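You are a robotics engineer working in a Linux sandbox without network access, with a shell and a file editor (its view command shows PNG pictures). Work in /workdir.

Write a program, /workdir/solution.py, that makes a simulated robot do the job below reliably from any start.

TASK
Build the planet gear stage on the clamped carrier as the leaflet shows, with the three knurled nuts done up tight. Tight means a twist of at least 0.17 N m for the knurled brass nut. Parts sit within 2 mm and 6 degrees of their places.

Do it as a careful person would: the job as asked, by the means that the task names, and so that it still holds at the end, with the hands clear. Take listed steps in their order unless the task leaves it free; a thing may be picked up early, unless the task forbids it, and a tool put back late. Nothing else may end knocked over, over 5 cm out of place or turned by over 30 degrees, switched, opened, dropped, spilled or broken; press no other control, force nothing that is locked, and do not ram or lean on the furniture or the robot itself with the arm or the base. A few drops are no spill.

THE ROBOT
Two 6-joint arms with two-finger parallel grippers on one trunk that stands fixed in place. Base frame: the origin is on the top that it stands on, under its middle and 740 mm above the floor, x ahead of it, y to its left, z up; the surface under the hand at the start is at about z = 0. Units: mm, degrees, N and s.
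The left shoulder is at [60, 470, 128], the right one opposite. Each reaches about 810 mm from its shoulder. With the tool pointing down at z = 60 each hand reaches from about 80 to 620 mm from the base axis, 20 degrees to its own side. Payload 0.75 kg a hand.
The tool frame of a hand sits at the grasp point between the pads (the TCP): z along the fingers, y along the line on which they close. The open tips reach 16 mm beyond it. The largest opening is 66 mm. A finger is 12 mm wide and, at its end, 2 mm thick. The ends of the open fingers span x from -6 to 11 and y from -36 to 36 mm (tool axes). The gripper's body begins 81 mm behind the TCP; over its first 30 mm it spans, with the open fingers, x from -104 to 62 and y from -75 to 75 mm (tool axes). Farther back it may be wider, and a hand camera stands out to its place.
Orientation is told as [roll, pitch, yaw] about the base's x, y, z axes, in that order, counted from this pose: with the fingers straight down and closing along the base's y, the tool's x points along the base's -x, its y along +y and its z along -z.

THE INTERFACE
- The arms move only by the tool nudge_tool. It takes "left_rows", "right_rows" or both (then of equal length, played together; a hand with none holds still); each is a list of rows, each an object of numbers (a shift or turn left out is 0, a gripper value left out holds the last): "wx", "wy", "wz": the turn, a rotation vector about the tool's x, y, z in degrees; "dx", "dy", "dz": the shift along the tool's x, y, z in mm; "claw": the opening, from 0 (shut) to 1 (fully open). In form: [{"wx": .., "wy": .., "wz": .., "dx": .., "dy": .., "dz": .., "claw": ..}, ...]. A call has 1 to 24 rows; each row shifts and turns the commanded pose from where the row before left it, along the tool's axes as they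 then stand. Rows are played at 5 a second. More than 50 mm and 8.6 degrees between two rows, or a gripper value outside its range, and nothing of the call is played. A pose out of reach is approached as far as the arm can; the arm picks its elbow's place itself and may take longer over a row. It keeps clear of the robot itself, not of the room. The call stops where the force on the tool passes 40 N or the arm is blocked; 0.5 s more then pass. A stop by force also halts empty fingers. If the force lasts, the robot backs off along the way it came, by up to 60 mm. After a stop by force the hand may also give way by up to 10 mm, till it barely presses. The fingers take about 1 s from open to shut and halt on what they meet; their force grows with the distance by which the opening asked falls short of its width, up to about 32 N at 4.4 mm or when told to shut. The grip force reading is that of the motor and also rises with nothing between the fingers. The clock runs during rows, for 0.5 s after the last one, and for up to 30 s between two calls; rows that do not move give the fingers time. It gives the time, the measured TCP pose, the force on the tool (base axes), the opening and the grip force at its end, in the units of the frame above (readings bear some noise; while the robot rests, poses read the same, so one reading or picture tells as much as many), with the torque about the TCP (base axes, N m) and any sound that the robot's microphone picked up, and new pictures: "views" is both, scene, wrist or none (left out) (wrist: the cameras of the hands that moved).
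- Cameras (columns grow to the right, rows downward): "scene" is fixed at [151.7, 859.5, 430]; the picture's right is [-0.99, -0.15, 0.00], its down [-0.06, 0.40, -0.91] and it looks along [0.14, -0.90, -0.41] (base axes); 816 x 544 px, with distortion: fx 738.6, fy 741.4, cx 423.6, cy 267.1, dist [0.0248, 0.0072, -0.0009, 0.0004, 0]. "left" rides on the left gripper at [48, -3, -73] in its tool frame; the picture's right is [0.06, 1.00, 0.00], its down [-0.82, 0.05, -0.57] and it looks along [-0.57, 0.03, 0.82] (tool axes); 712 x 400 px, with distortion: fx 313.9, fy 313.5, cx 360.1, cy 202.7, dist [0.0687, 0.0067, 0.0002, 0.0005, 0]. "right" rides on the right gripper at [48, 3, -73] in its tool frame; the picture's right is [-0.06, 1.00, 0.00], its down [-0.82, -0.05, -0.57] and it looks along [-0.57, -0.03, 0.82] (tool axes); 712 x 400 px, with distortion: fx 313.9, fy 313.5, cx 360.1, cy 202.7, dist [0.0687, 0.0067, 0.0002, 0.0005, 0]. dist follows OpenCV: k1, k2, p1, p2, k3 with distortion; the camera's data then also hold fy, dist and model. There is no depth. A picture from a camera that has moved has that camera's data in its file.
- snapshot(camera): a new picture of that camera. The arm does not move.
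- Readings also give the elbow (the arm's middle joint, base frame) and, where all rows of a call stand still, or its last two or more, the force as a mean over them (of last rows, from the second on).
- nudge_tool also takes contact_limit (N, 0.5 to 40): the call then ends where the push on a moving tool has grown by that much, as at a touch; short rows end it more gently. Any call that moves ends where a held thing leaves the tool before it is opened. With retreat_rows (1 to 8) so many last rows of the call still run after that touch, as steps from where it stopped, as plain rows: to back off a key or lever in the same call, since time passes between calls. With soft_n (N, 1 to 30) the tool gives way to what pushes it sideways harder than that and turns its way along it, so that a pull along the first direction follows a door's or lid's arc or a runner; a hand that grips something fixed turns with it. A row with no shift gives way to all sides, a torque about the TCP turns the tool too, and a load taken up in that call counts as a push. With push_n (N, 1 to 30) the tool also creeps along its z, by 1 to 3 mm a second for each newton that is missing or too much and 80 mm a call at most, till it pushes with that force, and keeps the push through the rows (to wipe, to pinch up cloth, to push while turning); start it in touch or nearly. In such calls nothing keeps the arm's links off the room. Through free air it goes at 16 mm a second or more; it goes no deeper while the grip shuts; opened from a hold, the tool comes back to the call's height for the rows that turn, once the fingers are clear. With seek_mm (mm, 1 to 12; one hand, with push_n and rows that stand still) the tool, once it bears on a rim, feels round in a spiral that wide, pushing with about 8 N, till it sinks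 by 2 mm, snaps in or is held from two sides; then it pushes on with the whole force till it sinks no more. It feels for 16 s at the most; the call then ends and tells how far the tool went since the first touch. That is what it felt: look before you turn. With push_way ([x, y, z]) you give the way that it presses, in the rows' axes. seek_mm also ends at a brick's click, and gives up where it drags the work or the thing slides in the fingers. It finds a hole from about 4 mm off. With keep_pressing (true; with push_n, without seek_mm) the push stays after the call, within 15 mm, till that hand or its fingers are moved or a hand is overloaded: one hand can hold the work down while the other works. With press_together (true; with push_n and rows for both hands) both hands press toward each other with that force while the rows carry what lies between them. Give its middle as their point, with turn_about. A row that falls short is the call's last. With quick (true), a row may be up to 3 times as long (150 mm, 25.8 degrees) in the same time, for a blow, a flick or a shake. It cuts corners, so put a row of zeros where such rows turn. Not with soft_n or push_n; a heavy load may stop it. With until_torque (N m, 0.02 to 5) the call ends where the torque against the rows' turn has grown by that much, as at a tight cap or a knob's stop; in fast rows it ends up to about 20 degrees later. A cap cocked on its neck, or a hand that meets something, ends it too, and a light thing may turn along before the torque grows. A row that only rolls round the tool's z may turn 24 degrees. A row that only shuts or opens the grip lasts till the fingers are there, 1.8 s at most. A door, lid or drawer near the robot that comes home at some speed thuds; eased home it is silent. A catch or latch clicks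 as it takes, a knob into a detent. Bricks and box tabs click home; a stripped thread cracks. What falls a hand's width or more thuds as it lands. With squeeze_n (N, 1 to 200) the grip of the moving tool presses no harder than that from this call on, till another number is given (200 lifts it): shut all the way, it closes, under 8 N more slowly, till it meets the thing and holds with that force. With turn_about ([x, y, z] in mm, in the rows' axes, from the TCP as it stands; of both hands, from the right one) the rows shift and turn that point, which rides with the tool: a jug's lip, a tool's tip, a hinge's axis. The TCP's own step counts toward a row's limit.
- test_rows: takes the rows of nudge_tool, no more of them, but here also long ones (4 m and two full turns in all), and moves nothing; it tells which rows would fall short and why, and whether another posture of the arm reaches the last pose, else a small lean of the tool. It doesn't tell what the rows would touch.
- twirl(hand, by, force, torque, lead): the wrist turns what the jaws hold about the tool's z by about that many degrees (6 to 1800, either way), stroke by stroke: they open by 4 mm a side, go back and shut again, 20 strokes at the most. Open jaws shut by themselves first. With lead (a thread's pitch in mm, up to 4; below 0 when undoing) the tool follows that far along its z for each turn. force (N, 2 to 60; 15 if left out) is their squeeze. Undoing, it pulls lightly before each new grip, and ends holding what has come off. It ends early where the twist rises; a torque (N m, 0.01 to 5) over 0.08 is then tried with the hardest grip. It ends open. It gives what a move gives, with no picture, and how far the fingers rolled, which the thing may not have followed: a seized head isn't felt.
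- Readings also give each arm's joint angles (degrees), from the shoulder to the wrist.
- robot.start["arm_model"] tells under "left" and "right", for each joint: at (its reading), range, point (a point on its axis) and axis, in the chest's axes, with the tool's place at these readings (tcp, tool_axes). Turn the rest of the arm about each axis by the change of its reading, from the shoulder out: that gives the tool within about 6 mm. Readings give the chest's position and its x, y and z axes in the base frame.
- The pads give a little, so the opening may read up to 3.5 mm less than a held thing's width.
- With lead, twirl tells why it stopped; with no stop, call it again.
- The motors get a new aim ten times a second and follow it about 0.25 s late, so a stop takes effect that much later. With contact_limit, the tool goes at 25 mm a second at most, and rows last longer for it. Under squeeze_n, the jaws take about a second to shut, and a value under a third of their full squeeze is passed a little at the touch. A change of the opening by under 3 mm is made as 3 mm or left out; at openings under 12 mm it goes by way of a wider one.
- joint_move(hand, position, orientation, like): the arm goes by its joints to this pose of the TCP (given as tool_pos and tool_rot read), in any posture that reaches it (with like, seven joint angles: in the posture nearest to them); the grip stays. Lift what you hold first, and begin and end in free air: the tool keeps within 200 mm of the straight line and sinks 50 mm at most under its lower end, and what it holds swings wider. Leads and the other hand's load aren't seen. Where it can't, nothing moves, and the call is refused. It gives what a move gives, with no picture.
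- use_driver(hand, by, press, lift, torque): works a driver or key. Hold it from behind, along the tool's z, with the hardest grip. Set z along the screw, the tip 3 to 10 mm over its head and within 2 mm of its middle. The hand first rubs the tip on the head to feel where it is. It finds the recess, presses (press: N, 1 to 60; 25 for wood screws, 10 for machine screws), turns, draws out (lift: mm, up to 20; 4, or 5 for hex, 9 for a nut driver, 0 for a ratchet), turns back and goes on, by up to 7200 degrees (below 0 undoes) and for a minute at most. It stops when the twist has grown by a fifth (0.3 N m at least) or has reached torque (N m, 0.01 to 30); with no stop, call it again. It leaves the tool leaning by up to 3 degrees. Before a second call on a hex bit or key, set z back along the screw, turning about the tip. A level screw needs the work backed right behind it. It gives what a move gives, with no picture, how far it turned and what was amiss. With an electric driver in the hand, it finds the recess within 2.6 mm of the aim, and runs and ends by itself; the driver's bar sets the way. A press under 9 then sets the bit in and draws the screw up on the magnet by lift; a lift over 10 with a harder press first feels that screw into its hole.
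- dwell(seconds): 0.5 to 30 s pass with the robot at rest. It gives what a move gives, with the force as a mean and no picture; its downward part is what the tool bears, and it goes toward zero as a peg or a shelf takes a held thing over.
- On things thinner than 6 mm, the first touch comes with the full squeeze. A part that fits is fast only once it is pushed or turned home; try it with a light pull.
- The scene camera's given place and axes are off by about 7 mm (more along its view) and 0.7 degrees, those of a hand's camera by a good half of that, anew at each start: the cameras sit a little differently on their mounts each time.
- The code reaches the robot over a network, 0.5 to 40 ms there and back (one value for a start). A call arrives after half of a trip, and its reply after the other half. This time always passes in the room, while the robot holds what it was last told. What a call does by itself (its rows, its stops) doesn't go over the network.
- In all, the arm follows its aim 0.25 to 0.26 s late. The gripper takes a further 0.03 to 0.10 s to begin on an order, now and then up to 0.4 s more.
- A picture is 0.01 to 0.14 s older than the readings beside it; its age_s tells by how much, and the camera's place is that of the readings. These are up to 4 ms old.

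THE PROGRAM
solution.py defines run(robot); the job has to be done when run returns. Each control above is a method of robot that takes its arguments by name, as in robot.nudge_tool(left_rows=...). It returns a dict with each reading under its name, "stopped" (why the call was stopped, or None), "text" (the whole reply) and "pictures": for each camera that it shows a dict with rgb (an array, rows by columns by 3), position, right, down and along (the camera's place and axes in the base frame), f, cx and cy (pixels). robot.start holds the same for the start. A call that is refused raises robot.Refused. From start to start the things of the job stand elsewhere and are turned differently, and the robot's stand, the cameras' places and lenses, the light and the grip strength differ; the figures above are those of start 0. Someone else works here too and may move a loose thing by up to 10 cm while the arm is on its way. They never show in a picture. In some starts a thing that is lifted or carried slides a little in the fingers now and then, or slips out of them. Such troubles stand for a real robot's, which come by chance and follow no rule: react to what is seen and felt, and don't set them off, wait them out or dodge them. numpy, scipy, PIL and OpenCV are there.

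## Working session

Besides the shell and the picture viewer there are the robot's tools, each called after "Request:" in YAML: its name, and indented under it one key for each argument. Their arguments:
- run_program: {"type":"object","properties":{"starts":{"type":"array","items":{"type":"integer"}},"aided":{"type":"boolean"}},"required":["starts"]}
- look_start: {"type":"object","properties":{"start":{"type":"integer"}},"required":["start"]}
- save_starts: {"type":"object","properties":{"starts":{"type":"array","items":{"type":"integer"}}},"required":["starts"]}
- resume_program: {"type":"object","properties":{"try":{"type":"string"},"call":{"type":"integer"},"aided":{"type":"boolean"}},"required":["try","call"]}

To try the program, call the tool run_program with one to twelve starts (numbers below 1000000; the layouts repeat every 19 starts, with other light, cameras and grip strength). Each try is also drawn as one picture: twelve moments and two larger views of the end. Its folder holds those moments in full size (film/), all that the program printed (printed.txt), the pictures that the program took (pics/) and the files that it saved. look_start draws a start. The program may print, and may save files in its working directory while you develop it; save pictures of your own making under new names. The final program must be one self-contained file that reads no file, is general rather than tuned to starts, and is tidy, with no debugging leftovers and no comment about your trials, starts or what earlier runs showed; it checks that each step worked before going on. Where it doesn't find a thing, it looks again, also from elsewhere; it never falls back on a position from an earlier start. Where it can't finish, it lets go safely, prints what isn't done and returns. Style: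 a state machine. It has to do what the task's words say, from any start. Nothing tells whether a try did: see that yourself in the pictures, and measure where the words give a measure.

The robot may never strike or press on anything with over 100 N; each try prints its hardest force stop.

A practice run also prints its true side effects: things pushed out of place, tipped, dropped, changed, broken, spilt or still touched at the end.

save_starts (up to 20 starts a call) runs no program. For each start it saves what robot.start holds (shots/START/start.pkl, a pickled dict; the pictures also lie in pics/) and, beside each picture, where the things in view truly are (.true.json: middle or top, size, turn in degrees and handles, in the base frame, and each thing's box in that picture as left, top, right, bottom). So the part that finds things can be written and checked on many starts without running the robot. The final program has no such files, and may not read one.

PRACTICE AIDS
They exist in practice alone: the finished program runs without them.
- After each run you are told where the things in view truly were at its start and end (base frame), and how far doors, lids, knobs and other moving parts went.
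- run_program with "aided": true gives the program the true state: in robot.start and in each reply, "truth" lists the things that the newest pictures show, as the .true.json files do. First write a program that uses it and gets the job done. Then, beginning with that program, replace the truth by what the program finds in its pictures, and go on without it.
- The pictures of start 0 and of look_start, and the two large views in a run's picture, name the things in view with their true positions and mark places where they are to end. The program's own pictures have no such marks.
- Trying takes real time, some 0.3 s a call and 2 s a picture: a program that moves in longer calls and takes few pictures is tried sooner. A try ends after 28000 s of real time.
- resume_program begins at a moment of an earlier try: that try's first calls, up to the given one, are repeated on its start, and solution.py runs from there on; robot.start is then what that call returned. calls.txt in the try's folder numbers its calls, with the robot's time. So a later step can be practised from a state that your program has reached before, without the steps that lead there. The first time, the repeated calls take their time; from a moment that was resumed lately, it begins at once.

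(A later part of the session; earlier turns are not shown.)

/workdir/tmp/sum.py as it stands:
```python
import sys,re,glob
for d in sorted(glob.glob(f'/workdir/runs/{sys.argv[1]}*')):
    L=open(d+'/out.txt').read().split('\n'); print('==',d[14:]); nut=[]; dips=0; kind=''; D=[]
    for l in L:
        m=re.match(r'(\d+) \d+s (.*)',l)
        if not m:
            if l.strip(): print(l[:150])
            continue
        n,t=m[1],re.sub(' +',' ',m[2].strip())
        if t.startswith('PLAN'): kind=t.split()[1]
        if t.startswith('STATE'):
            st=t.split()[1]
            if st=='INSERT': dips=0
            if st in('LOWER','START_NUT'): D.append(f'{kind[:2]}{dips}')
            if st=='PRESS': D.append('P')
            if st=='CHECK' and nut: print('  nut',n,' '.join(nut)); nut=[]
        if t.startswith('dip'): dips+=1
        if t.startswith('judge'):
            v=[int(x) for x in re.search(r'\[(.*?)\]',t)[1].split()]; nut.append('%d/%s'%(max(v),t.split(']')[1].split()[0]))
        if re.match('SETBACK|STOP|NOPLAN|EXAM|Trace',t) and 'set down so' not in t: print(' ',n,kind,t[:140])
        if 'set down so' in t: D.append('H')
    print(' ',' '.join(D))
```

```bash
cd /workdir; ls; ls runs | tail -12; python tmp/sum.py 022; python tmp/tot.py 022; wc -l src/*
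```

```text
dev
mk.sh
old
pics
runs
shots
solution.py
src
start0
tmp
020_start116
020_start119
021_start134
021_start135
021_start136
021_start141
022_start133
022_start137
022_start138
022_start139
022_start140
022_start142
== 022_start133
  44 pin SETBACK 1 it was not where it had been seen at [327.8 73. 151.6]
  47 pin EXAMINED pin 0 heading 0 [331.6 72.8 19.5] level 0.0 score 0.59 truly []
  86 pin SETBACK 1 it was not seen in its place at [321.9 -42.5 99.5]
  94 pin EXAMINED pin 90 heading 108 [36.6 11.3 40.3] level 35.3 score 0.45 truly [([319.0, -47.0, 29.0], 90, 47.0)]
  98 pin EXAMINED pin 0 heading 0 [383.1 66.3 19.5] level 0.0 score 0.24 truly [([319.0, -47.0, 29.0], 90, 47.0)]
  100 pin EXAMINED pin 0 heading 0 [415.3 159. 19.5] level 0.0 score 0.49 truly [([319.0, -47.0, 29.0], 90, 47.0)]
  104 pin EXAMINED pin 0 heading 0 [393. 9.9 19.5] level 0.0 score 0.28 truly [([319.0, -47.0, 29.0], 90, 47.0)]
  108 pin EXAMINED pin 0 heading 0 [362.7 -81.3 22.8] level 3.3 score 0.37 truly [([319.0, -47.0, 29.0], 90, 47.0)]
  111 pin EXAMINED pin 97 heading 86 [ 360.2 -100.7 7.3] level 0.0 score 0.13 truly [([319.0, -47.0, 29.0], 90, 47.0)]
  113 pin EXAMINED pin 0 heading 0 [361.6 39.7 22.4] level 2.9 score 0.35 truly [([319.0, -47.0, 29.0], 90, 47.0)]
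  117 pin EXAMINED pin 0 heading 0 [419.2 136. 19.5] level 0.0 score 0.39 truly [([319.0, -47.0, 29.0], 90, 47.0)]
  120 pin EXAMINED pin 90 heading 164 [617.4 359.8 5. ] level 0.0 score 0.41 truly [([319.0, -47.0, 29.0], 90, 47.0)]
  123 pin EXAMINED pin 0 heading 0 [653.9 500.1 44.1] level 24.6 score 0.34 truly [([319.0, -47.0, 29.0], 90, 47.0)]
  125 pin EXAMINED pin 97 heading 70 [584.3 450.3 20.9] level 13.6 score 0.33 truly [([319.0, -47.0, 29.0], 90, 47.0)]
  127 pin EXAMINED pin 76 heading 82 [579.7 435.1 21.3] level 11.8 score 0.34 truly [([319.0, -47.0, 29.0], 90, 47.0)]
  129 pin EXAMINED pin 90 heading 29 [618.9 494.6 5. ] level 0.0 score 0.40 truly [([319.0, -47.0, 29.0], 90, 47.0)]
  131 pin EXAMINED pin 94 heading 165 [615.6 363.7 26.9] level 20.6 score 0.32 truly [([319.0, -47.0, 29.0], 90, 47.0)]
  133 pin EXAMINED pin 0 heading 0 [424. 272.7 19.5] level 0.0 score 0.43 truly [([319.0, -47.0, 29.0], 90, 47.0)]
  135 pin EXAMINED pin 83 heading 13 [628.9 505.5 30.8] level 23.4 score 0.36 truly [([319.0, -47.0, 29.0], 90, 47.0)]
  140 pin EXAMINED pin 0 heading 0 [638.3 351.8 30. ] level 10.5 score 0.40 truly [([319.0, -47.0, 29.0], 90, 47.0)]
  143 pin EXAMINED pin 125 heading 94 [573.5 536. 15.3] level 0.0 score 0.01 truly [([319.0, -47.0, 29.0], 90, 47.0)]
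  152 pin EXAMINED pin 90 heading 0 [ 379.3 -727.4 29.4] level 24.4 score 0.35 truly [([319.0, -47.0, 29.0], 90, 47.0)]
  157 pin EXAMINED pin 90 heading 2 [ 338.7 -726.6 20.7] level 15.7 score 0.44 truly [([319.0, -47.0, 29.0], 90, 47.0)]
  163 pin EXAMINED pin 94 heading 0 [ 441.6 -780. 6.3] level 0.0 score 0.43 truly [([319.0, -47.0, 29.0], 90, 47.0)]
  169 pin EXAMINED pin 90 heading 0 [ 526. -744.7 17. ] level 12.0 score 0.42 truly [([319.0, -47.0, 29.0], 90, 47.0)]
  173 pin EXAMINED pin 90 heading 0 [ 383.8 -716.8 32.2] level 27.2 score 0.42 truly [([319.0, -47.0, 29.0], 90, 47.0)]
  177 pin EXAMINED pin 90 heading 0 [ 377. -758.3 19.9] level 14.9 score 0.43 truly [([319.0, -47.0, 29.0], 90, 47.0)]
  180 pin EXAMINED pin 90 heading 2 [ 557.8 -805.3 5. ] level 0.0 score 0.40 truly [([319.0, -47.0, 29.0], 90, 47.0)]
  183 pin EXAMINED pin 90 heading 0 [ 533.2 -771.2 21.3] level 16.3 score 0.43 truly [([319.0, -47.0, 29.0], 90, 47.0)]
  185 pin EXAMINED pin 90 heading 0 [ 486.8 -749.3 32. ] level 27.0 score 0.41 truly [([319.0, -47.0, 29.0], 90, 47.0)]
  188 pin EXAMINED pin 90 heading -4 [ 597.4 -163.4 5. ] level 0.0 score 0.45 truly [([319.0, -47.0, 29.0], 90, 47.0)]
  190 pin EXAMINED pin 0 heading 0 [ 462.2 -266.6 19.5] level 0.0 score 0.43 truly [([319.0, -47.0, 29.0], 90, 47.0)]
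  192 pin EXAMINED pin 0 heading 0 [ 452.3 -297.2 19.5] level 0.0 score 0.63 truly [([319.0, -47.0, 29.0], 90, 47.0)]
  193 pin SETBACK 2 it was not where it had been seen at [ 453.5 -294.5 153.2]
  199 pin EXAMINED pin 93 heading 0 [ 597.7 -162.8 6. ] level 0.0 score 0.40 truly [([319.0, -47.0, 29.0], 90, 47.0)]
  202 pin EXAMINED pin 0 heading 0 [ 388.5 -103. 19.5] level 0.0 score 0.40 truly [([319.0, -47.0, 29.0], 90, 47.0)]
  204 pin EXAMINED pin 0 heading 0 [ 453. -290.6 19.5] level 0.0 score 0.53 truly [([319.0, -47.0, 29.0], 90, 47.0)]
  206 pin EXAMINED pin 0 heading 0 [ 462. -266.2 19.5] level 0.0 score 0.46 truly [([319.0, -47.0, 29.0], 90, 47.0)]
  208 pin EXAMINED pin 90 heading 170 [ 400.6 -524.7 29.8] level 24.8 score 0.06 truly [([319.0, -47.0, 29.0], 90, 47.0)]
  213 pin EXAMINED pin 90 heading 21 [ 643.4 -463.5 16.8] level 11.8 score 0.42 truly [([319.0, -47.0, 29.0], 90, 47.0)]
  216 pin EXAMINED pin 111 heading 2 [ 560.8 -684.9 11.7] level 0.0 score 0.27 truly [([319.0, -47.0, 29.0], 90, 47.0)]
  221 pin EXAMINED pin 90 heading 88 [ 794.2 -600.4 5. ] level 0.0 score 0.39 truly [([319.0, -47.0, 29.0], 90, 47.0)]
  226 pin EXAMINED pin 90 heading 90 [ 777.6 -530.5 5. ] level 0.0 score 0.41 truly [([319.0, -47.0, 29.0], 90, 47.0)]
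  232 pin EXAMINED pin 0 heading 0 [ 700.2 -689.3 19.5] level 0.0 score 0.41 truly [([319.0, -47.0, 29.0], 90, 47.0)]
  237 pin EXAMINED pin 93 heading 0 [ 602.7 -673.1 20.9] level 14.9 score 0.34 truly [([319.0, -47.0, 29.0], 90, 47.0)]
  239 pin EXAMINED pin 93 heading 0 [ 473.6 -764.1 17.1] level 11.0 score 0.42 truly [([319.0, -47.0, 29.0], 90, 47.0)]
  243 pin EXAMINED pin 90 heading 0 [ 677.5 -704.7 5. ] level 0.0 score 0.47 truly [([319.0, -47.0, 29.0], 90, 47.0)]
  246 pin EXAMINED pin 93 heading 0 [ 468.8 -730.1 22.8] level 16.8 score 0.45 truly [([319.0, -47.0, 29.0], 90, 47.0)]
  249 pin EXAMINED pin 97 heading -2 [ 529.9 -805.9 7.3] level 0.0 score 0.29 truly [([319.0, -47.0, 29.0], 90, 47.0)]
  251 pin EXAMINED pin 0 heading 0 [ 543. -727.8 19.5] level 0.0 score 0.39 truly [([319.0, -47.0, 29.0], 90, 47.0)]
  256 pin EXAMINED pin 90 heading 90 [ 784.9 -646. 5. ] level 0.0 score 0.39 truly [([319.0, -47.0, 29.0], 90, 47.0)]
  259 pin SETBACK 3 the right hand cannot reach [-205. -150. 118.] at [ 143.4 -222.8 247.9]
  260 pin NOPLAN pin []
  260 pin SETBACK 9 it was not found at [ 141.5 -221.8 248.4]
  261 pin SETBACK 10 the right hand cannot reach [-205. -150. 118.] at [ 143.1 -214.1 243.6]
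  262 pin NOPLAN pin []
  262 pin SETBACK 16 it was not found at [ 143.1 -213.8 243.8]
  263 pin SETBACK 17 the right hand cannot reach [-205. -150. 118.] at [ 143. -214.4 243.3]
  264 pin NOPLAN pin []
  264 pin SETBACK 23 it was not found at [ 142.9 -214.6 243.3]
  265 pin SETBACK 24 the right hand cannot reach [-205. -150. 118.] at [ 142.8 -214.6 243.3]
  pi2 pi2 pi6
== 022_start137
  nut 361 28/1 35/2 32/3 35/4 28/5 28/6 33/7 37/8
  nut 504 26/1 29/2 37/3 36/4 39/5 32/6 30/7 32/8
  nut 639 35/1 35/2 38/3 35/4 38/5 38/6 28/7 37/8
  pi2 pi2 pi2 bu2 bu2 bu3 pl2 pl2 pl2 ri2 su3 pl2 be2 nu2 nu3 nu2
== 022_start138
  nut 347 24/1 22/2 26/3 25/4 27/5 25/6 23/7 26/8
  nut 475 28/1 26/2 27/3 26/4 26/5 30/6 24/7 28/8
  nut 618 20/1 21/2 22/3 19/4 23/5 22/6 21/7 26/8
  pi2 pi2 pi2 bu2 bu2 bu2 pl2 pl2 pl2 ri2 su2 pl2 be2 nu2 nu2 nu4
== 022_start139
  72 pin SETBACK 1 it was not seen in its place at [306.5 -7.1 94.1]
  79 pin EXAMINED pin 0 heading 0 [ 283.2 -105.3 19.5] level 0.0 score 0.39 truly [([319.0, 4.0, 29.0], 90, -65.0)]
  87 pin EXAMINED pin 0 heading 0 [644.6 356. 25.6] level 6.1 score 0.44 truly [([319.0, 4.0, 29.0], 90, -65.0)]
  90 pin EXAMINED pin 0 heading 0 [636.4 355.3 31.7] level 12.2 score 0.37 truly [([319.0, 4.0, 29.0], 90, -65.0)]
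  93 pin EXAMINED pin 0 heading 0 [654.3 498.7 45.8] level 26.3 score 0.34 truly [([319.0, 4.0, 29.0], 90, -65.0)]
  95 pin EXAMINED pin 90 heading 80 [586.2 446. 15.5] level 10.5 score 0.33 truly [([319.0, 4.0, 29.0], 90, -65.0)]
  99 pin EXAMINED pin 0 heading 0 [680.1 651.1 19.5] level 0.0 score 0.53 truly [([319.0, 4.0, 29.0], 90, -65.0)]
  104 pin EXAMINED pin 0 heading 0 [655.9 513.4 19.5] level 0.0 score 0.42 truly [([319.0, 4.0, 29.0], 90, -65.0)]
  106 pin EXAMINED pin 90 heading 93 [633. 388.4 5. ] level 0.0 score 0.39 truly [([319.0, 4.0, 29.0], 90, -65.0)]
  108 pin EXAMINED pin 90 heading 2 [465.8 642.2 5. ] level 0.0 score 0.40 truly [([319.0, 4.0, 29.0], 90, -65.0)]
  110 pin EXAMINED pin 107 heading 118 [576.9 390. 17.1] level 6.7 score 0.34 truly [([319.0, 4.0, 29.0], 90, -65.0)]
  115 pin EXAMINED pin 90 heading 0 [624.4 558.8 72.8] level 67.8 score 0.40 truly [([319.0, 4.0, 29.0], 90, -65.0)]
  119 pin EXAMINED pin 0 heading 0 [510.5 624.5 35.7] level 16.2 score 0.34 truly [([319.0, 4.0, 29.0], 90, -65.0)]
  122 pin EXAMINED pin 83 heading 46 [650. 495.8 7.3] level 0.0 score 0.37 truly [([319.0, 4.0, 29.0], 90, -65.0)]
  124 pin EXAMINED pin 90 heading 42 [612.2 495.2 5. ] level 0.0 score 0.41 truly [([319.0, 4.0, 29.0], 90, -65.0)]
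  pi2 pi3
== 022_start140
  255 bearing SETBACK 1 it was not seen in its place at [340.6 56.7 80.9]
  263 bearing EXAMINED bearing 90 heading 1 [562.4 70.4 13. ] level 0.0 score 0.55 truly [([334.0, 74.0, 68.0], 22, 101.0)]
  267 bearing EXAMINED bearing 97 heading -4 [570.1 46.6 13.4] level 0.0 score 0.44 truly [([334.0, 74.0, 68.0], 22, 101.0)]
  270 bearing EXAMINED bearing 101 heading 18 [365.5 141.2 56.7] level 43.2 score 0.14 truly [([334.0, 74.0, 68.0], 22, 101.0)]
  272 bearing EXAMINED bearing 0 heading 0 [336.6 6.8 14. ] level 10.0 score 0.00 truly [([334.0, 74.0, 68.0], 22, 101.0)]
  277 bearing EXAMINED bearing 108 heading 106 [295. 155. 13.6] level 0.0 score 0.48 truly [([334.0, 74.0, 68.0], 22, 101.0)]
  283 bearing EXAMINED bearing 90 heading 8 [628.6 480.1 30.5] level 17.5 score 0.39 truly [([334.0, 74.0, 68.0], 22, 101.0)]
  288 bearing EXAMINED bearing 118 heading 104 [264.4 721.7 21. ] level 7.6 score 0.41 truly [([334.0, 74.0, 68.0], 22, 101.0)]
  297 bearing EXAMINED bearing 111 heading 93 [ 366.6 -580.6 13.6] level 0.0 score 0.45 truly [([334.0, 74.0, 68.0], 22, 101.0)]
  303 bearing EXAMINED bearing 111 heading 67 [ 297.8 -582.7 13.6] level 0.0 score 0.50 truly [([334.0, 74.0, 68.0], 22, 101.0)]
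  310 bearing EXAMINED bearing 83 heading 94 [ 303.1 -586.2 13.4] level 0.0 score 0.51 truly [([334.0, 74.0, 68.0], 22, 101.0)]
  314 bearing EXAMINED bearing 104 heading 24 [ 404.7 -417.1 35.2] level 21.7 score 0.03 truly [([334.0, 74.0, 68.0], 22, 101.0)]
  319 bearing EXAMINED bearing 87 heading 96 [ 391.1 -581.1 13.2] level 0.0 score 0.44 truly [([334.0, 74.0, 68.0], 22, 101.0)]
  323 bearing NOPLAN bearing []
  323 bearing SETBACK 7 it was not found at [ 523.6 -424.5 247.5]
  331 bearing EXAMINED bearing 90 heading -0 [563.1 69.2 13. ] level 0.0 score 0.56 truly [([334.0, 74.0, 68.0], 22, 101.0)]
  335 bearing EXAMINED bearing 0 heading 0 [383.6 157.5 14. ] level 10.0 score 0.34 truly [([334.0, 74.0, 68.0], 22, 101.0)]
  337 bearing EXAMINED bearing 0 heading 0 [391.9 -7.2 4.7] level 0.7 score 0.32 truly [([334.0, 74.0, 68.0], 22, 101.0)]
  340 bearing EXAMINED bearing 0 heading 0 [418. 359. 4.] level 0.0 score 0.30 truly [([334.0, 74.0, 68.0], 22, 101.0)]
  346 bearing EXAMINED bearing 0 heading 0 [580.1 203.6 4. ] level 0.0 score 0.45 truly [([334.0, 74.0, 68.0], 22, 101.0)]
  349 bearing EXAMINED bearing 0 heading 0 [368.5 126.9 21.3] level 17.3 score 0.23 truly [([334.0, 74.0, 68.0], 22, 101.0)]
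  352 bearing EXAMINED bearing 0 heading 0 [419.2 259.1 10.1] level 6.1 score 0.27 truly [([334.0, 74.0, 68.0], 22, 101.0)]
  360 bearing EXAMINED bearing 83 heading 11 [583.7 485.9 27.6] level 14.2 score 0.42 truly [([334.0, 74.0, 68.0], 22, 101.0)]
  364 bearing EXAMINED bearing 55 heading 152 [603.9 575.2 16.4] level 3.4 score 0.42 truly [([334.0, 74.0, 68.0], 22, 101.0)]
  368 bearing EXAMINED bearing 132 heading 72 [619.5 463.8 35.9] level 23.6 score 0.43 truly [([334.0, 74.0, 68.0], 22, 101.0)]
  373 bearing EXAMINED bearing 83 heading 122 [616.2 598.4 28.7] level 15.3 score 0.38 truly [([334.0, 74.0, 68.0], 22, 101.0)]
  377 bearing EXAMINED bearing 90 heading -9 [611.5 522.5 13. ] level 0.0 score 0.39 truly [([334.0, 74.0, 68.0], 22, 101.0)]
  381 bearing EXAMINED bearing 128 heading 18 [624.2 475.6 12.7] level 0.0 score 0.43 truly [([334.0, 74.0, 68.0], 22, 101.0)]
  387 bearing EXAMINED bearing 93 heading -6 [774.6 430.8 22.3] level 9.1 score 0.45 truly [([334.0, 74.0, 68.0], 22, 101.0)]
  391 bearing EXAMINED bearing 125 heading 8 [585.3 509.4 33.8] level 20.9 score 0.40 truly [([334.0, 74.0, 68.0], 22, 101.0)]
  395 bearing EXAMINED bearing 115 heading 131 [639.8 564.5 52. ] level 38.5 score 0.39 truly [([334.0, 74.0, 68.0], 22, 101.0)]
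  401 bearing EXAMINED bearing 132 heading 135 [660.2 596. 35.8] level 23.5 score 0.43 truly [([334.0, 74.0, 68.0], 22, 101.0)]
  406 bearing EXAMINED bearing 135 heading 111 [636.6 601.9 26.6] level 14.6 score 0.39 truly [([334.0, 74.0, 68.0], 22, 101.0)]
  410 bearing EXAMINED bearing 125 heading 7 [595.7 501.5 12.9] level 0.0 score 0.40 truly [([334.0, 74.0, 68.0], 22, 101.0)]
  415 bearing EXAMINED bearing 118 heading 128 [659.9 598.3 53.1] level 39.8 score 0.44 truly [([334.0, 74.0, 68.0], 22, 101.0)]
  418 bearing EXAMINED bearing 135 heading 93 [568.7 747. 77.8] level 65.8 score 0.44 truly [([334.0, 74.0, 68.0], 22, 101.0)]
  pi2 pi2 H pi2 bu2 bu3 bu2 P pl3 pl2 pl2 ri2 su4 pl2 be3
== 022_start142
  124 planet SETBACK 1 it was not where it had been seen at [315.1 270.3 45.8]
  129 planet EXAMINED planet 0 heading 0 [278.4 217.3 8. ] level 0.0 score 0.88 truly []
  nut 380 34/1 28/2 30/3 27/4 22/4 37/5 26/5 29/6 26/7 25/8
  nut 524 32/1 26/2 25/3 23/4 23/5 27/6 24/7 26/8
  nut 656 32/1 23/2 26/3 25/4 23/5 21/6 29/7 27/8
  pi2 pi2 pi2 bu2 bu2 bu2 pl2 pl2 pl2 ri2 su2 pl2 be2 nu2 nu2 nu2
022_start137 228 total 2192.0 grip 33.1 [28, 28, 33, 37] [59, 328] [3, 2, 2, 1, 1, 1]
022_start137 374 total 2198.0 grip 33.0 [39, 32, 30, 32] [61, 326] [3, 3, 2, 1, 2, 1]
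022_start137 518 total 2195.0 grip 33.0 [38, 38, 28, 37] [31, 327] [2, 2, 2, 1, 1, 2]
022_start138 225 total 2187.0 grip 26.0 [27, 25, 23, 26] [59, 328] [2, 1, 2, 1, 1, 1]
022_start138 359 total 2189.0 grip 25.9 [26, 30, 24, 28] [59, 327] [163, 2, 1, 1, 1, 1]
022_start138 489 total 2193.0 grip 26.0 [23, 22, 21, 26] [23, 325] [200, 2, 2, 7, 5, 1]
022_start142 233 total 2193.0 grip 23.0 [26, 29, 26, 25] [60, 327] [1, 1, 1, 1, 1, 1]
022_start142 391 total 2191.0 grip 22.9 [23, 27, 24, 26] [60, 327] [163, 2, 2, 1, 1, 1]
022_start142 535 total 2191.0 grip 22.9 [23, 21, 29, 27] [60, 325] [2, 1, 1, 1, 1, 1]
    12 src/00_head.py
    99 src/10_geometry.py
   301 src/20_edges.py
    61 src/30_fingers.py
   166 src/40_shapes.py
   207 src/45_spotting.py
   150 src/50_kinematics.py
   243 src/60_arm.py
   236 src/65_table.py
   203 src/70_plan.py
   603 src/80_job.py
  2281 total
```

```bash
cd /workdir; cat src/80_job.py | head -330
```

```text
# ---------------------------------------------------------------- the job

class State(Enum):
    LOCATE = auto()     # find the carrier
    CALIBRATE = auto()  # show it to both hands' cameras
    SEARCH = auto()     # look over the table
    INSPECT = auto()    # look from above and from the side at what may be a stray part
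    CHOOSE = auto()     # pick a part for the next slot, and a way to take it
    APPROACH = auto()   # bring the hand over the part and make sure of it
    GRASP = auto()
    CARRY = auto()
    SET_DOWN = auto()   # leave the part where, or as, it is better to take
    INSERT = auto()     # feel for the hole, pin or stud
    LOWER = auto()      # bring the part down to its seat and let go
    START_NUT = auto()  # turn a nut onto its thread before the fingers first let go of it
    REACH_NUT = auto()  # bring the hand that can turn it best over it
    TURN_NUT = auto()   # one stroke of the wrist
    CHECK = auto()      # see that the part sits
    PRESS = auto()
    LOST = auto()       # the part has left the fingers
    BACK_OFF = auto()   # a move was stopped
    END = auto()


class Job:
    """The state machine; each state is the method of its name, which returns the next state."""

    SCATTER = [0.4, 0.4, 0.4, 0.12, 0.12, 0.08]     # of the carrier's seen pose, beyond what the calibration explains
    SNUG = 0.17             # N m, as read: a nut that resists so much has met its seat
    TIGHT = 0.23            # N m, as read: the twist asked for, and what the wrist's friction may add
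    STALLS = 8              # strokes at its seat, each of which still takes a nut a degree or two further
    PATIENCE = 24           # setbacks for one slot

    def __init__(self, robot):
        self.calibration = Calibration()
        self.arms = [Arm(robot, hand, self.calibration) for hand in HANDS]
        self.table = Table(self.calibration)
        self.survey = Survey(self.arms)
        self.planner = Planner(self.arms, self.table)
        self.state, self.resume = State.LOCATE, State.LOCATE
        self.todo = leaflet()
        self.arm = None         # the one at work
        self.move = None
        self.held = None        # the pose of the part in the fingers, in the tool's axes
        self.seen = None        # the pose in which the part was last seen on the carrier
        self.setbacks = self.searches = self.presses = 0
        self.turned = 0.0       # degrees through which the nut at hand has been run down
        self.stalls = []        # the greatest twist of each stroke in which it stood fast
        self.trouble = None

    def run(self):
        while self.state is not State.END:
            self.step()
        self.end()

    def step(self):
        try:
            self.state = getattr(self, self.state.name.lower())()
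        except Slipped:
            self.state = self.setback(State.LOST, 'it slipped from the fingers')
        except Blocked as blocked:
            if self.state is not State.BACK_OFF:
                self.resume = self.state
            self.state = self.setback(State.BACK_OFF, str(blocked))

    def setback(self, state, trouble):
        self.setbacks, self.trouble = self.setbacks + 1, trouble
        return state if self.setbacks < self.PATIENCE else State.END

    # ---- where things are

    @property
    def slot(self):
        return self.todo[0]

    @property
    def carrier(self):
        return self.calibration.carrier

    def standing(self, part):
        return shifted(part.frame, self.calibration.table * UP)

    @property
    def grasp_pose(self):
        return self.standing(self.move.part) @ self.move.hold

    def slot_pose(self, height):
        return self.slot.frame(self.carrier, height, self.move.turn)

    def aim(self, height):
        """The tool's pose that puts the foot of the held part at a height in its slot."""
        return self.slot_pose(height) @ inverse(self.held)

    @property
    def height(self):
        return (self.arm.tool @ self.held)[2, 3] - self.calibration.table

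    @property
    def seen_height(self):
        return self.seen[2, 3] - self.calibration.table

    @property
    def offset(self):
        return norm((self.arm.tool @ self.held)[:2, 3] - self.slot_pose(0)[:2, 3])

    # ---- looking

    def see_carrier(self, view):
        cover = [] if self.held is None else [(self.slot.kind.shape, self.arm.tool @ self.held)]
        return self.arm.sight(view, self.table.built, self.carrier, True, self.SCATTER, 0.3, cover).score >= 0.3

    def see_part(self, view):
        """Finds the part that is to be taken anew; tells whether it is there."""
        part = self.move.part
        if part.lying:
            return settle(self.table.blank_known(view, part.kind, part), part, 4) > 0.4
        scatter = [0.3, 0.3, 0.8, 1, 1, 3 if part.period else 0.1]
        fit = self.arm.sight(view, part.shape, shifted(part.middle, self.calibration.table * UP), False, scatter, 0.25)
        if fit.score >= 0.25:
            part.place = self.calibration.watched[:2, 3]
            part.face(fit.pose)
        return fit.score >= 0.25

    def see_held(self, view):
        """Finds how the part sits in the fingers, also if it has slid."""
        part, tool = self.move.part, self.arm.tool
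        pinch = pose(None, apply(inverse(self.held), [3, 0, TIP - part.kind.hold / 2]))
        shape = part.shape.moved(*(UP * part.kind.height / 2 - pinch[:3, 3]))
        axes = np.kron(np.eye(2), tool[:3, :3])
        roll = 5 if part.kind is RING else 1.5
        kept, slid = (view.find(shape, tool @ self.held @ pinch, axes @ np.diag(np.square(spread)) @ axes.T)
                      for spread in ([1, 0.5, 1, roll / 2, 2, 1.5], [3, 0.7, 4.5, roll, 10, 4]))
        fit = slid if slid.score > kept.score + 0.08 else kept
        if fit.score > 0.3:
            self.held = inverse(tool) @ fit.pose @ inverse(pinch)

    def see_work(self):
        view = self.arm.view()
        self.see_carrier(view)
        self.see_held(view)

    def see_placed(self, view, height, leeway):
        """The fit of the part that was let go at about this height in its slot."""
        spread = np.diag(np.square([1.0, 1, leeway, 2, 2, 2]))
        return view.find(self.slot.kind.shape, self.slot_pose(height), spread, [(self.table.built, self.carrier)])

    # ---- moving

    def use(self, arm):
        """Puts an arm to work, after the other has made room."""
        for other in self.arms:
            if other is not arm and self.arm is not arm:
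                self.arm = other
                self.travel(outlook(other, 0, 230, 0), opening=FULL_OPENING)
        self.arm = arm

    def hand_points(self):
        points = np.vstack([BODY, finger_points(self.arm.opening)])
        if self.held is not None:
            points = np.vstack([points, apply(self.held, self.slot.kind.hoops).reshape(-1, 3)[::3]])
        return points

    def too_low(self, tool):
        """By how much the hand or its load would hang under the height of travel."""
        return CLEAR - apply(tool, self.hand_points())[:, 2].min()

    def travel(self, target, opening=None, look=False):
        """Goes to a pose at the height of travel, and round whatever stands higher."""
        arm = self.arm
        if self.too_low(arm.tool) > 15:
            arm.rise(self.too_low(arm.tool))
        if not arm.anchored:
            arm.anchor()
        descends = self.too_low(target) > 15
        over = arm.within_reach(shifted(target, UP * self.too_low(target) * descends))
        inward = self.planner.inward(arm, over, self.hand_points())
        arm.go(over, inward=inward, opening=opening, look=look and not descends)
        if descends:
            arm.go(arm.within_reach(target), pace=20, look=look)

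    def home_in(self, target, aside, below, above):
        """Dips to a pose, which target() gives, until the tool is near enough; tells whether it is."""
        for _ in range(5):
            miss = self.arm.tool[:3, 3] - target()[:3, 3]
            if norm(miss[:2]) < aside and -below < miss[2] < above:
                return True
            self.arm.dip(target(), rise=10 * (miss[2] < 8))
            self.arm.learn_lag(target())
        return norm(self.arm.tool[:3, 3] - target()[:3, 3]) < 2 * aside

    def let_go(self, opening):
        self.arm.grip(opening)
        self.held = None

    # ---- the states

    def locate(self):
        self.use(self.arms[1])
        self.survey.suspect(0.05, np.array([290.0, 0.0]), 110)
        while not self.survey.done:
            arm, tool = self.survey.next_view(self.arm)
            self.use(arm)
            self.travel(tool, opening=FULL_OPENING, look=True)
            arm.find_mount()
            frame = locate_carrier(arm.view())
            if frame is not None:
                self.calibration.state[Calibration.CARRIER] = (*frame[:2, 3], 0, yaw_of(frame))
                if self.see_carrier(arm.view()):
                    return State.CALIBRATE
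        self.trouble = 'the carrier was not found'
        return State.END

    def calibrate(self):
        for arm in sorted(self.arms, key=lambda arm: arm is not self.arm):
            self.use(arm)
            for back, height in ((130, 200), (50, 120)):
                out = unit((self.carrier[:3, 3] - arm.chain.shoulder) * (1, 1, 0))
                tool = pose(rot([0, 0, bearing_of(out)]) @ TOOL_DOWN, self.carrier[:3, 3] - back * out + height * UP)
                tools = np.array([shifted(tool, (ahead, 0, 0)) for ahead in range(0, 100, 5)])
                self.travel(tools[np.argmax(arm.margins(tools)[:, 0] > 2)], opening=FULL_OPENING, look=True)
                if back > 100:
                    arm.find_mount()
                view = arm.view()
                self.see_carrier(view)
                self.table.take_in(view)
        self.survey.suspect(1.0)
        return State.SEARCH

    def lacks(self, kind):
        return len(self.table.credible(kind)) < sum(slot.kind is kind for slot in self.todo)

    def search(self):
        """The first search covers the whole table; later ones end when the part, or a lead to it, is found."""
        table, kind = self.table, self.slot.kind
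        while not self.survey.done and (not self.searches or self.lacks(kind) and not table.leads):
            arm, tool = self.survey.next_view(self.arm)
            self.use(arm)
            self.travel(tool, opening=FULL_OPENING, look=True)
            table.take_in(arm.view())
        self.searches += 1
        return State.INSPECT if self.lacks(kind) and table.leads else State.CHOOSE

    def inspect(self):
        table = self.table
        lead = table.next_lead()
        above = self.look_at(lead, [-UP], sorted(self.arms, key=lambda arm: arm is not self.arm))
        table.take_in(above)
        lead = table.next_lead(lead)
        heading = aligned(above, replace(lead, tilt=90), 15).heading
        beside = self.look_at(lead, [np.r_[polar(1, heading + turn), -1] for turn in (-90, 90)], [self.arm])
        part = examine([table.blank_known(view, lead.kind) for view in (above, beside)], lead)
        if part.score < (0.45 if lead.sure else 0.58):
            table.blanks.append(lead.place)
            return State.SEARCH
        part = replace(part, score=2.0, sure=True)
        table.forget(part)
        table.parts.append(part)
        return State.CHOOSE

    def choose(self):
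        if not self.todo:
            return State.END
        kind = self.slot.kind
        parts = self.table.credible(kind)[:sum(slot.kind is kind for slot in self.todo)]
        parts = [part for part in parts if part.score > min(0.3, parts[0].score / 2)]
        parts = [part for part in parts if part.tilt or part.level] or parts
        self.move = self.planner.fetch(self.slot, parts, self.arm)
        if np.isfinite(self.move.cost):
            self.table.lose(None)
            return State.APPROACH
        self.setbacks += 5
        self.table.parts = [part for part in self.table.parts if part not in parts]
        self.table.lose(kind)
        self.survey.suspect(1.0)
        return self.setback(State.SEARCH, 'it lies out of reach' if parts else 'it was not found')

    def look_at(self, lead, ways, arms):
        arm, tool = self.planner.overlook(lead.middle[:3, 3], ways, arms)
        self.use(arm)
        self.travel(tool, opening=FULL_OPENING, look=True)
        return arm.view()

    def approach(self):
        move, part = self.move, self.move.part
        self.use(move.arm)
        self.travel(self.grasp_pose @ HOVER @ pose(None, [30 * part.lying, 0, 0]), opening=FULL_OPENING, look=True)
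        view = self.arm.view()
        if not self.confirms(view):
            return self.missing('it was not where it had been seen')
        self.calibration.watch(part.place, 5)
        self.see_part(view)
        over = apply(part.frame, part.kind.hoops)[..., 2].max() - apply(self.grasp_pose, [3, 0, TIP])[2] + 10
        self.arm.go(shifted(self.grasp_pose, over * UP), pace=25, opening=part.opening(move.hold), look=True)
        return State.GRASP if self.see_part(self.arm.view()) else self.missing('it was not where it had been seen')

    def confirms(self, view):
        """Whether the view shows the part that is to be taken, rather than nothing or something else."""
        part = self.move.part
        if part.tilt or part.level:
            return settle(self.table.blank_known(view, part.kind, part), part, 8) > 0.42
        seen = [other for other in self.table.take_in(view) if overlap(other, part)]
        fits = settle(view, part, 8) > 0.35 or any(map(part.resembles, seen))
        return fits and all(part.resembles(other) or other.score < max(part.score + 0.15, 0.45) for other in seen)

    def missing(self, trouble):
        """The part is not where, or not as, it was seen."""
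        part = self.move.part
        self.table.parts = [other for other in self.table.parts if not (part.resembles(other) or other.tilt or other.level)]
        self.table.lose(part.kind)
        self.planner.shunned.append((self.move.arm, self.grasp_pose))
        self.survey.suspect(0.3, part.place)
        return self.setback(State.SEARCH, trouble)

    def grasp(self):
        arm, part, hold = self.arm, self.move.part, self.move.hold
        arm.dip(self.grasp_pose, look=True)
        self.see_part(arm.view())
        arm.learn_lag(self.grasp_pose)
        self.home_in(lambda: self.grasp_pose, 2.0, 2.5, 1.5)
        arm.grip(0, squeeze_n=200)
        if not min(part.kind.width, part.span(hold)) - 4 < arm.opening < part.span(hold) + 3:
            self.let_go(part.opening(hold))
            return self.missing('the fingers did not close on it')
        arm.laden = True
        self.table.forget(part)
        self.held = inverse(arm.tool) @ self.standing(part)
        self.held[1, 3] -= apply(self.held @ hold, [3, 0, TIP - 3])[1]
        arm.rise(max(self.too_low(arm.tool), 30), look=True)
        self.see_held(arm.view())
        return State.SET_DOWN if self.move.rest else State.CARRY
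```

```bash
cd /workdir; cat src/80_job.py | tail -n +331
```

```text
    def set_down(self):
        arm, rest = self.arm, self.move.rest

        def target():
            return self.standing(rest) @ inverse(self.held)

        self.travel(shifted(target(), 25 * UP), look=True)
        self.see_held(arm.view())
        for attempt in range(4):
            arm.dip(shifted(target(), -UP * (1 + attempt)), rise=10 * (attempt > 0))
            if arm.tool[2, 3] < target()[2, 3] + 1.5:
                break
        place = (arm.tool @ self.held @ pose(None, UP * rest.kind.height / 2))[:2, 3]
        self.let_go(arm.opening + 18)
        arm.rise(40, pace=15)
        if not self.move.part.tilt:
            self.table.parts.append(replace(rest, place=place, score=1.0))
            return self.setback(State.CHOOSE, 'it could not be set down so that a hand can fit it')
        self.table.lose(rest.kind)
        self.table.add_lead(Part(rest.kind, 0, place, score=1.0, sure=True))
        self.survey.suspect(0.3, place)
        return self.setback(State.INSPECT, 'it could not be stood up')

    def carry(self):
        self.travel(self.aim(CLEAR), look=True)
        self.see_work()
        self.arm.go(self.arm.within_reach(self.aim(self.slot.clear)), pace=15, look=True)
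        self.see_work()
        return State.INSERT

    @property
    def entered(self):
        return self.height < self.slot.entry - (2.0 if self.slot.kind is NUT else 2.5) and self.offset < 3.5

    def insert(self):
        """Dips the part at its hole; where it lands on the rim, small rounds shake it in."""
        arm, entry = self.arm, self.slot.entry
        arm.dip(self.aim(entry + 4), rise=12, look=True)
        self.see_work()
        arm.learn_lag(self.aim(entry + 4))
        for attempt in range(8):
            arm.dip(self.aim(entry - 5), rise=15 * (attempt > 0))
            arm.learn_lag(self.aim(self.height))
            lag = arm.lag
            for turn in range(3):
                if self.entered or self.offset > (2.6 if self.slot.kind is RING else 1.6):
                    break
                self.wiggle(self.height - 6 - turn, 1.5 + turn / 2, turn > 0)
                arm.learn_lag(self.aim(self.height), 1)
            if self.entered:
                return State.START_NUT if self.slot.kind is NUT else State.LOWER
            arm.lag = lag
            if attempt % 2:
                arm.rise(8, pace=8, look=True)
                self.see_work()
        return self.start_over('it did not go in')

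    def wiggle(self, height, circle, twists):
        """Pushes the held part down in a small round; a gear or the plate may also be turned to and fro."""
        twist = {PLANET: 8, RING: 5, SUN: 14, PLATE: 3}.get(self.slot.kind, 0) * twists
        self.arm.dip(self.aim(height), circle=circle, twist=twist, about=self.slot_pose(height)[:3, 3])

    def start_over(self, trouble):
        """Takes the held part back to the table, to be taken in another way."""
        self.planner.shunned.append((self.arm, self.arm.tool))
        self.arm.rise(max(self.too_low(self.arm.tool), 10), pace=12)
        return self.setback(State.SET_DOWN if self.plan_rest() else State.END, trouble)

    def plan_rest(self):
        """Finds a place on the table for the held part."""
        way = Move(0.0, self.arm, replace(self.move.part, place=self.arm.tool[:2, 3]), inverse(self.held))
        self.move = replace(self.move, rest=self.planner.shift([way], {arm: 0.0 for arm in self.arms}).rest)
        return self.move.rest is not None

    def lower(self):
        arm, slot, stuck = self.arm, self.slot, 0
        while self.height > slot.loose + 1.2 and stuck < 5:
            before = self.height
            self.wiggle(max(before - 7 - stuck, slot.loose - 1 - 2 * stuck), (1.2 + 0.4 * stuck) * (stuck > 0), stuck > 1)
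            arm.learn_lag(self.aim(self.height), 0.5)
            stuck = stuck + 1 if before - self.height < 1 else 0
        if self.height > slot.loose + 5 and slot.kind is not BEARING:
            arm.rise(max(self.too_low(arm.tool), 10), pace=8)
            return self.setback(State.CARRY, 'it jammed on its way down')
        arm.dip(self.aim(self.height))
        self.let_go(slot.kind.width + 6)
        return State.CHECK

    def start_nut(self):
        arm = self.arm
        arm.dip(self.aim(self.height - 3))
        turn = min(60, roll_allowed(lean_of(arm.tool)), arm.chain.room_to_roll(arm.angles, 1))
        arm.roll(turn, 12)
        if not self.entered:
            return self.setback(State.CARRY, 'it did not take the thread')
        self.seen, self.turned, self.stalls = self.slot_pose(self.height), turn, []
        self.let_go(NUT.width + 10)
        return State.REACH_NUT

    def reach_nut(self):
        move = self.planner.strokes(self.slot, self.arm)
        if not np.isfinite(move.cost):
            self.trouble = 'no hand can turn it'
            return State.END
        self.move = replace(move, part=self.move.part)
        self.use(move.arm)
        self.travel(shifted(self.stroke_start(), 22 * UP), opening=NUT.width + 10, look=True)
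        return State.TURN_NUT

    def stroke_start(self):
        return self.slot_pose(self.seen_height) @ self.move.hold

    def turn_nut(self):
        arm, view = self.arm, self.arm.view()
        self.see_carrier(view)
        fit = self.see_placed(view, self.seen_height, 1.5)
        if fit.score < 0.3:
            return self.setback(State.CHECK, 'it was not seen on its stud')
        self.seen = fit.pose
        if not self.home_in(self.stroke_start, 1.8, 1.5, 2.0):
            return self.setback(State.REACH_NUT, 'the hand did not get round it')
        start = arm.chain.room_to_roll(arm.angles, 1)
        arm.grip(0, squeeze_n=200)
        if arm.opening > NUT.width - 4:
            self.judge(self.stroke())
        kept_hold = arm.opening > NUT.width - 4
        arm.grip(NUT.width + 10)
        if self.tight:
            return State.CHECK
        if not kept_hold:
            return self.setback(State.REACH_NUT, 'the fingers came off it')
        if self.turned > 2 * RUN_DOWN or len(self.stalls) > 2 * self.STALLS:
            self.turned, self.stalls = 1.4 * RUN_DOWN, self.stalls[:self.STALLS]
            self.planner.shunned.append((arm, arm.tool))
            return self.setback(State.REACH_NUT, 'it did not come tight')
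        arm.roll(arm.chain.room_to_roll(arm.angles, 1) - start, look=True)
        return State.TURN_NUT

    def stroke(self):
        """Turns the nut in the fingers, near its seat in steps; gives the twist after each of these.

        Fingers that slip on the knurl roll off it, so the stroke ends soon after the nut resists.
        """
        arm, twists = self.arm, [0.0]
        free = max((self.seen_height - self.slot.seat - 0.3) * 360 / PITCH, RUN_DOWN - 100 - self.turned)
        free = 0 if self.stalls else np.clip(free, 0, self.move.span)
        if free:
            arm.roll(free)
        place, left = arm.tool[:2, 3], self.move.span - free
        self.turned += free - 3
        while left > 4 and norm(arm.tool[:2, 3] - place) < 2:
            step = min(4.5 if self.stalls or max(twists[-3:]) > 0.13 else 12, left)
            arm.roll(step, step / 2.5, still=2)
            twists.append(arm.twist)
            left, self.turned = left - step, self.turned + step
            if max(twists) > self.SNUG:
                left = min(left, 30)
            else:
                place = arm.tool[:2, 3]
        return np.array(twists[-8:])

    def judge(self, twists):
        """Takes note of a stroke in which the fingers rode over the knurl: the nut then holds all that they can give."""
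        if twists.max() < 0.13 or self.turned < RUN_DOWN:
            self.stalls = []
        elif twists.max() > self.SNUG and (np.maximum.accumulate(twists) - twists).max() > 0.05:
            self.stalls.append(twists.max())

    @property
    def tight(self):
        return len(self.stalls) >= self.STALLS and max(self.stalls) > self.TIGHT

    def check(self):
        """Looks at the part in its slot, if need be from several sides."""
        arm, slot = self.arm, self.slot
        arm.rise(max(CLEAR - apply(arm.tool, [3, 0, TIP])[2], 10), pace=15, look=True)
        for side in (-1, 1, None):
            view = arm.view()
            self.see_carrier(view)
            seated, raised = (self.see_placed(view, slot.seat + by, 3) for by in (0, 7))
            fit = raised if raised.score > seated.score + 0.1 else seated
            miss = step_between(self.slot_pose(slot.seat), fit.pose)
            if fit.score > 0.4 and norm(miss[:2]) < 3:
                break
            if side is None:
                return self.setback(State.LOST, 'it was not seen in its place')
            self.look_from(side)
        self.seen = fit.pose
        if slot.kind is NUT and not self.tight:
            return State.REACH_NUT
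        if miss[2] > 3 and slot.kind is not NUT and self.presses < 3:
            return State.PRESS
        if miss[2] > 3:
            self.trouble = 'it stands too high'
            return State.END
        self.table.fit(slot, self.move.turn)
        self.todo, self.planner.shunned = self.todo[1:], []
        self.setbacks, self.presses, self.turned, self.stalls, self.trouble = 0, 0, 0.0, [], None
        return State.CHOOSE

    def look_from(self, side):
        """Looks at the slot from the left or the right of where the hand is."""
        place = self.slot_pose(0)[:3, 3]
        tools = np.array([spun(self.arm.tool, side * turn, place) for turn in range(70, -1, -10)])
        self.travel(tools[np.argmax(self.arm.margins(tools).min(-1) > 1.5)], opening=FULL_OPENING, look=True)

    def press(self):
        """Pushes the part home with the fingertips."""
        arm, kind = self.arm, self.slot.kind
        top = self.slot_pose(self.seen_height + kind.hold) @ self.move.hold
        self.presses += 1
        arm.go(arm.within_reach(shifted(top, 22 * UP)), pace=15, opening=kind.straddle)
        self.home_in(lambda: shifted(top, 7 * UP), 1.5, 3, 4)
        for depth in (3, 8 + 5 * self.presses):
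            arm.dip(shifted(top, -depth * UP))
        arm.dip(shifted(top, 2 * UP), opening=kind.width + 6)
        return State.CHECK

    def lost(self):
        """A part that left the fingers over its slot may have fallen into it."""
        arm, kind = self.arm, self.slot.kind
        if self.held is not None:
            arm.grip(0)
            if arm.opening > Arm.EMPTY:
                arm.laden = True
                return State.SET_DOWN if self.move.rest else State.CARRY
            over_slot = not self.move.rest and self.offset < 10
            self.let_go(kind.width + 6)
            if over_slot:
                return State.CHECK
        self.table.lose(kind)
        self.survey.suspect(0.3, arm.tool[:3, 3])
        return State.SEARCH

    def back_off(self):
        arm = self.arm
        self.planner.shunned.append((arm, self.grasp_pose if self.resume is State.APPROACH else arm.tool))
        if self.held is None and arm.opening < self.slot.kind.width + 4:
            arm.grip(self.slot.kind.width + 6)
        if self.too_low(arm.tool) > -15:
            arm.rise(self.too_low(arm.tool) + 20, pace=12)
        arm.anchor()
        if self.held is not None:
            return State.CARRY if self.setbacks % 2 and not self.move.rest or not self.plan_rest() else State.SET_DOWN
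        if self.resume in (State.LOWER, State.START_NUT, State.REACH_NUT, State.TURN_NUT, State.CHECK, State.PRESS):
            return State.CHECK
        if self.resume is State.GRASP:
            return self.missing(self.trouble)
        return self.resume if self.resume in (State.LOCATE, State.CALIBRATE, State.SEARCH) else State.CHOOSE

    def end(self):
        """Lets go of what is held, takes the hands clear, and says how far the job got."""
        for action in (self.put_away, lambda: self.use(None)):
            try:
                action()
            except (Blocked, Slipped):
                self.held = None
        if self.todo:
            names = ', '.join(slot.kind.name for slot in self.todo)
            print(f'Not done: {names}. Stopped at the {self.slot.kind.name}, as {self.trouble}.')
        else:
            print('The stage is built and the three nuts are tight.')

    def put_away(self):
        trouble = self.trouble
        if self.held is not None and self.plan_rest():
            self.set_down()
        self.trouble = trouble


def run(robot):
    Job(robot).run()
```

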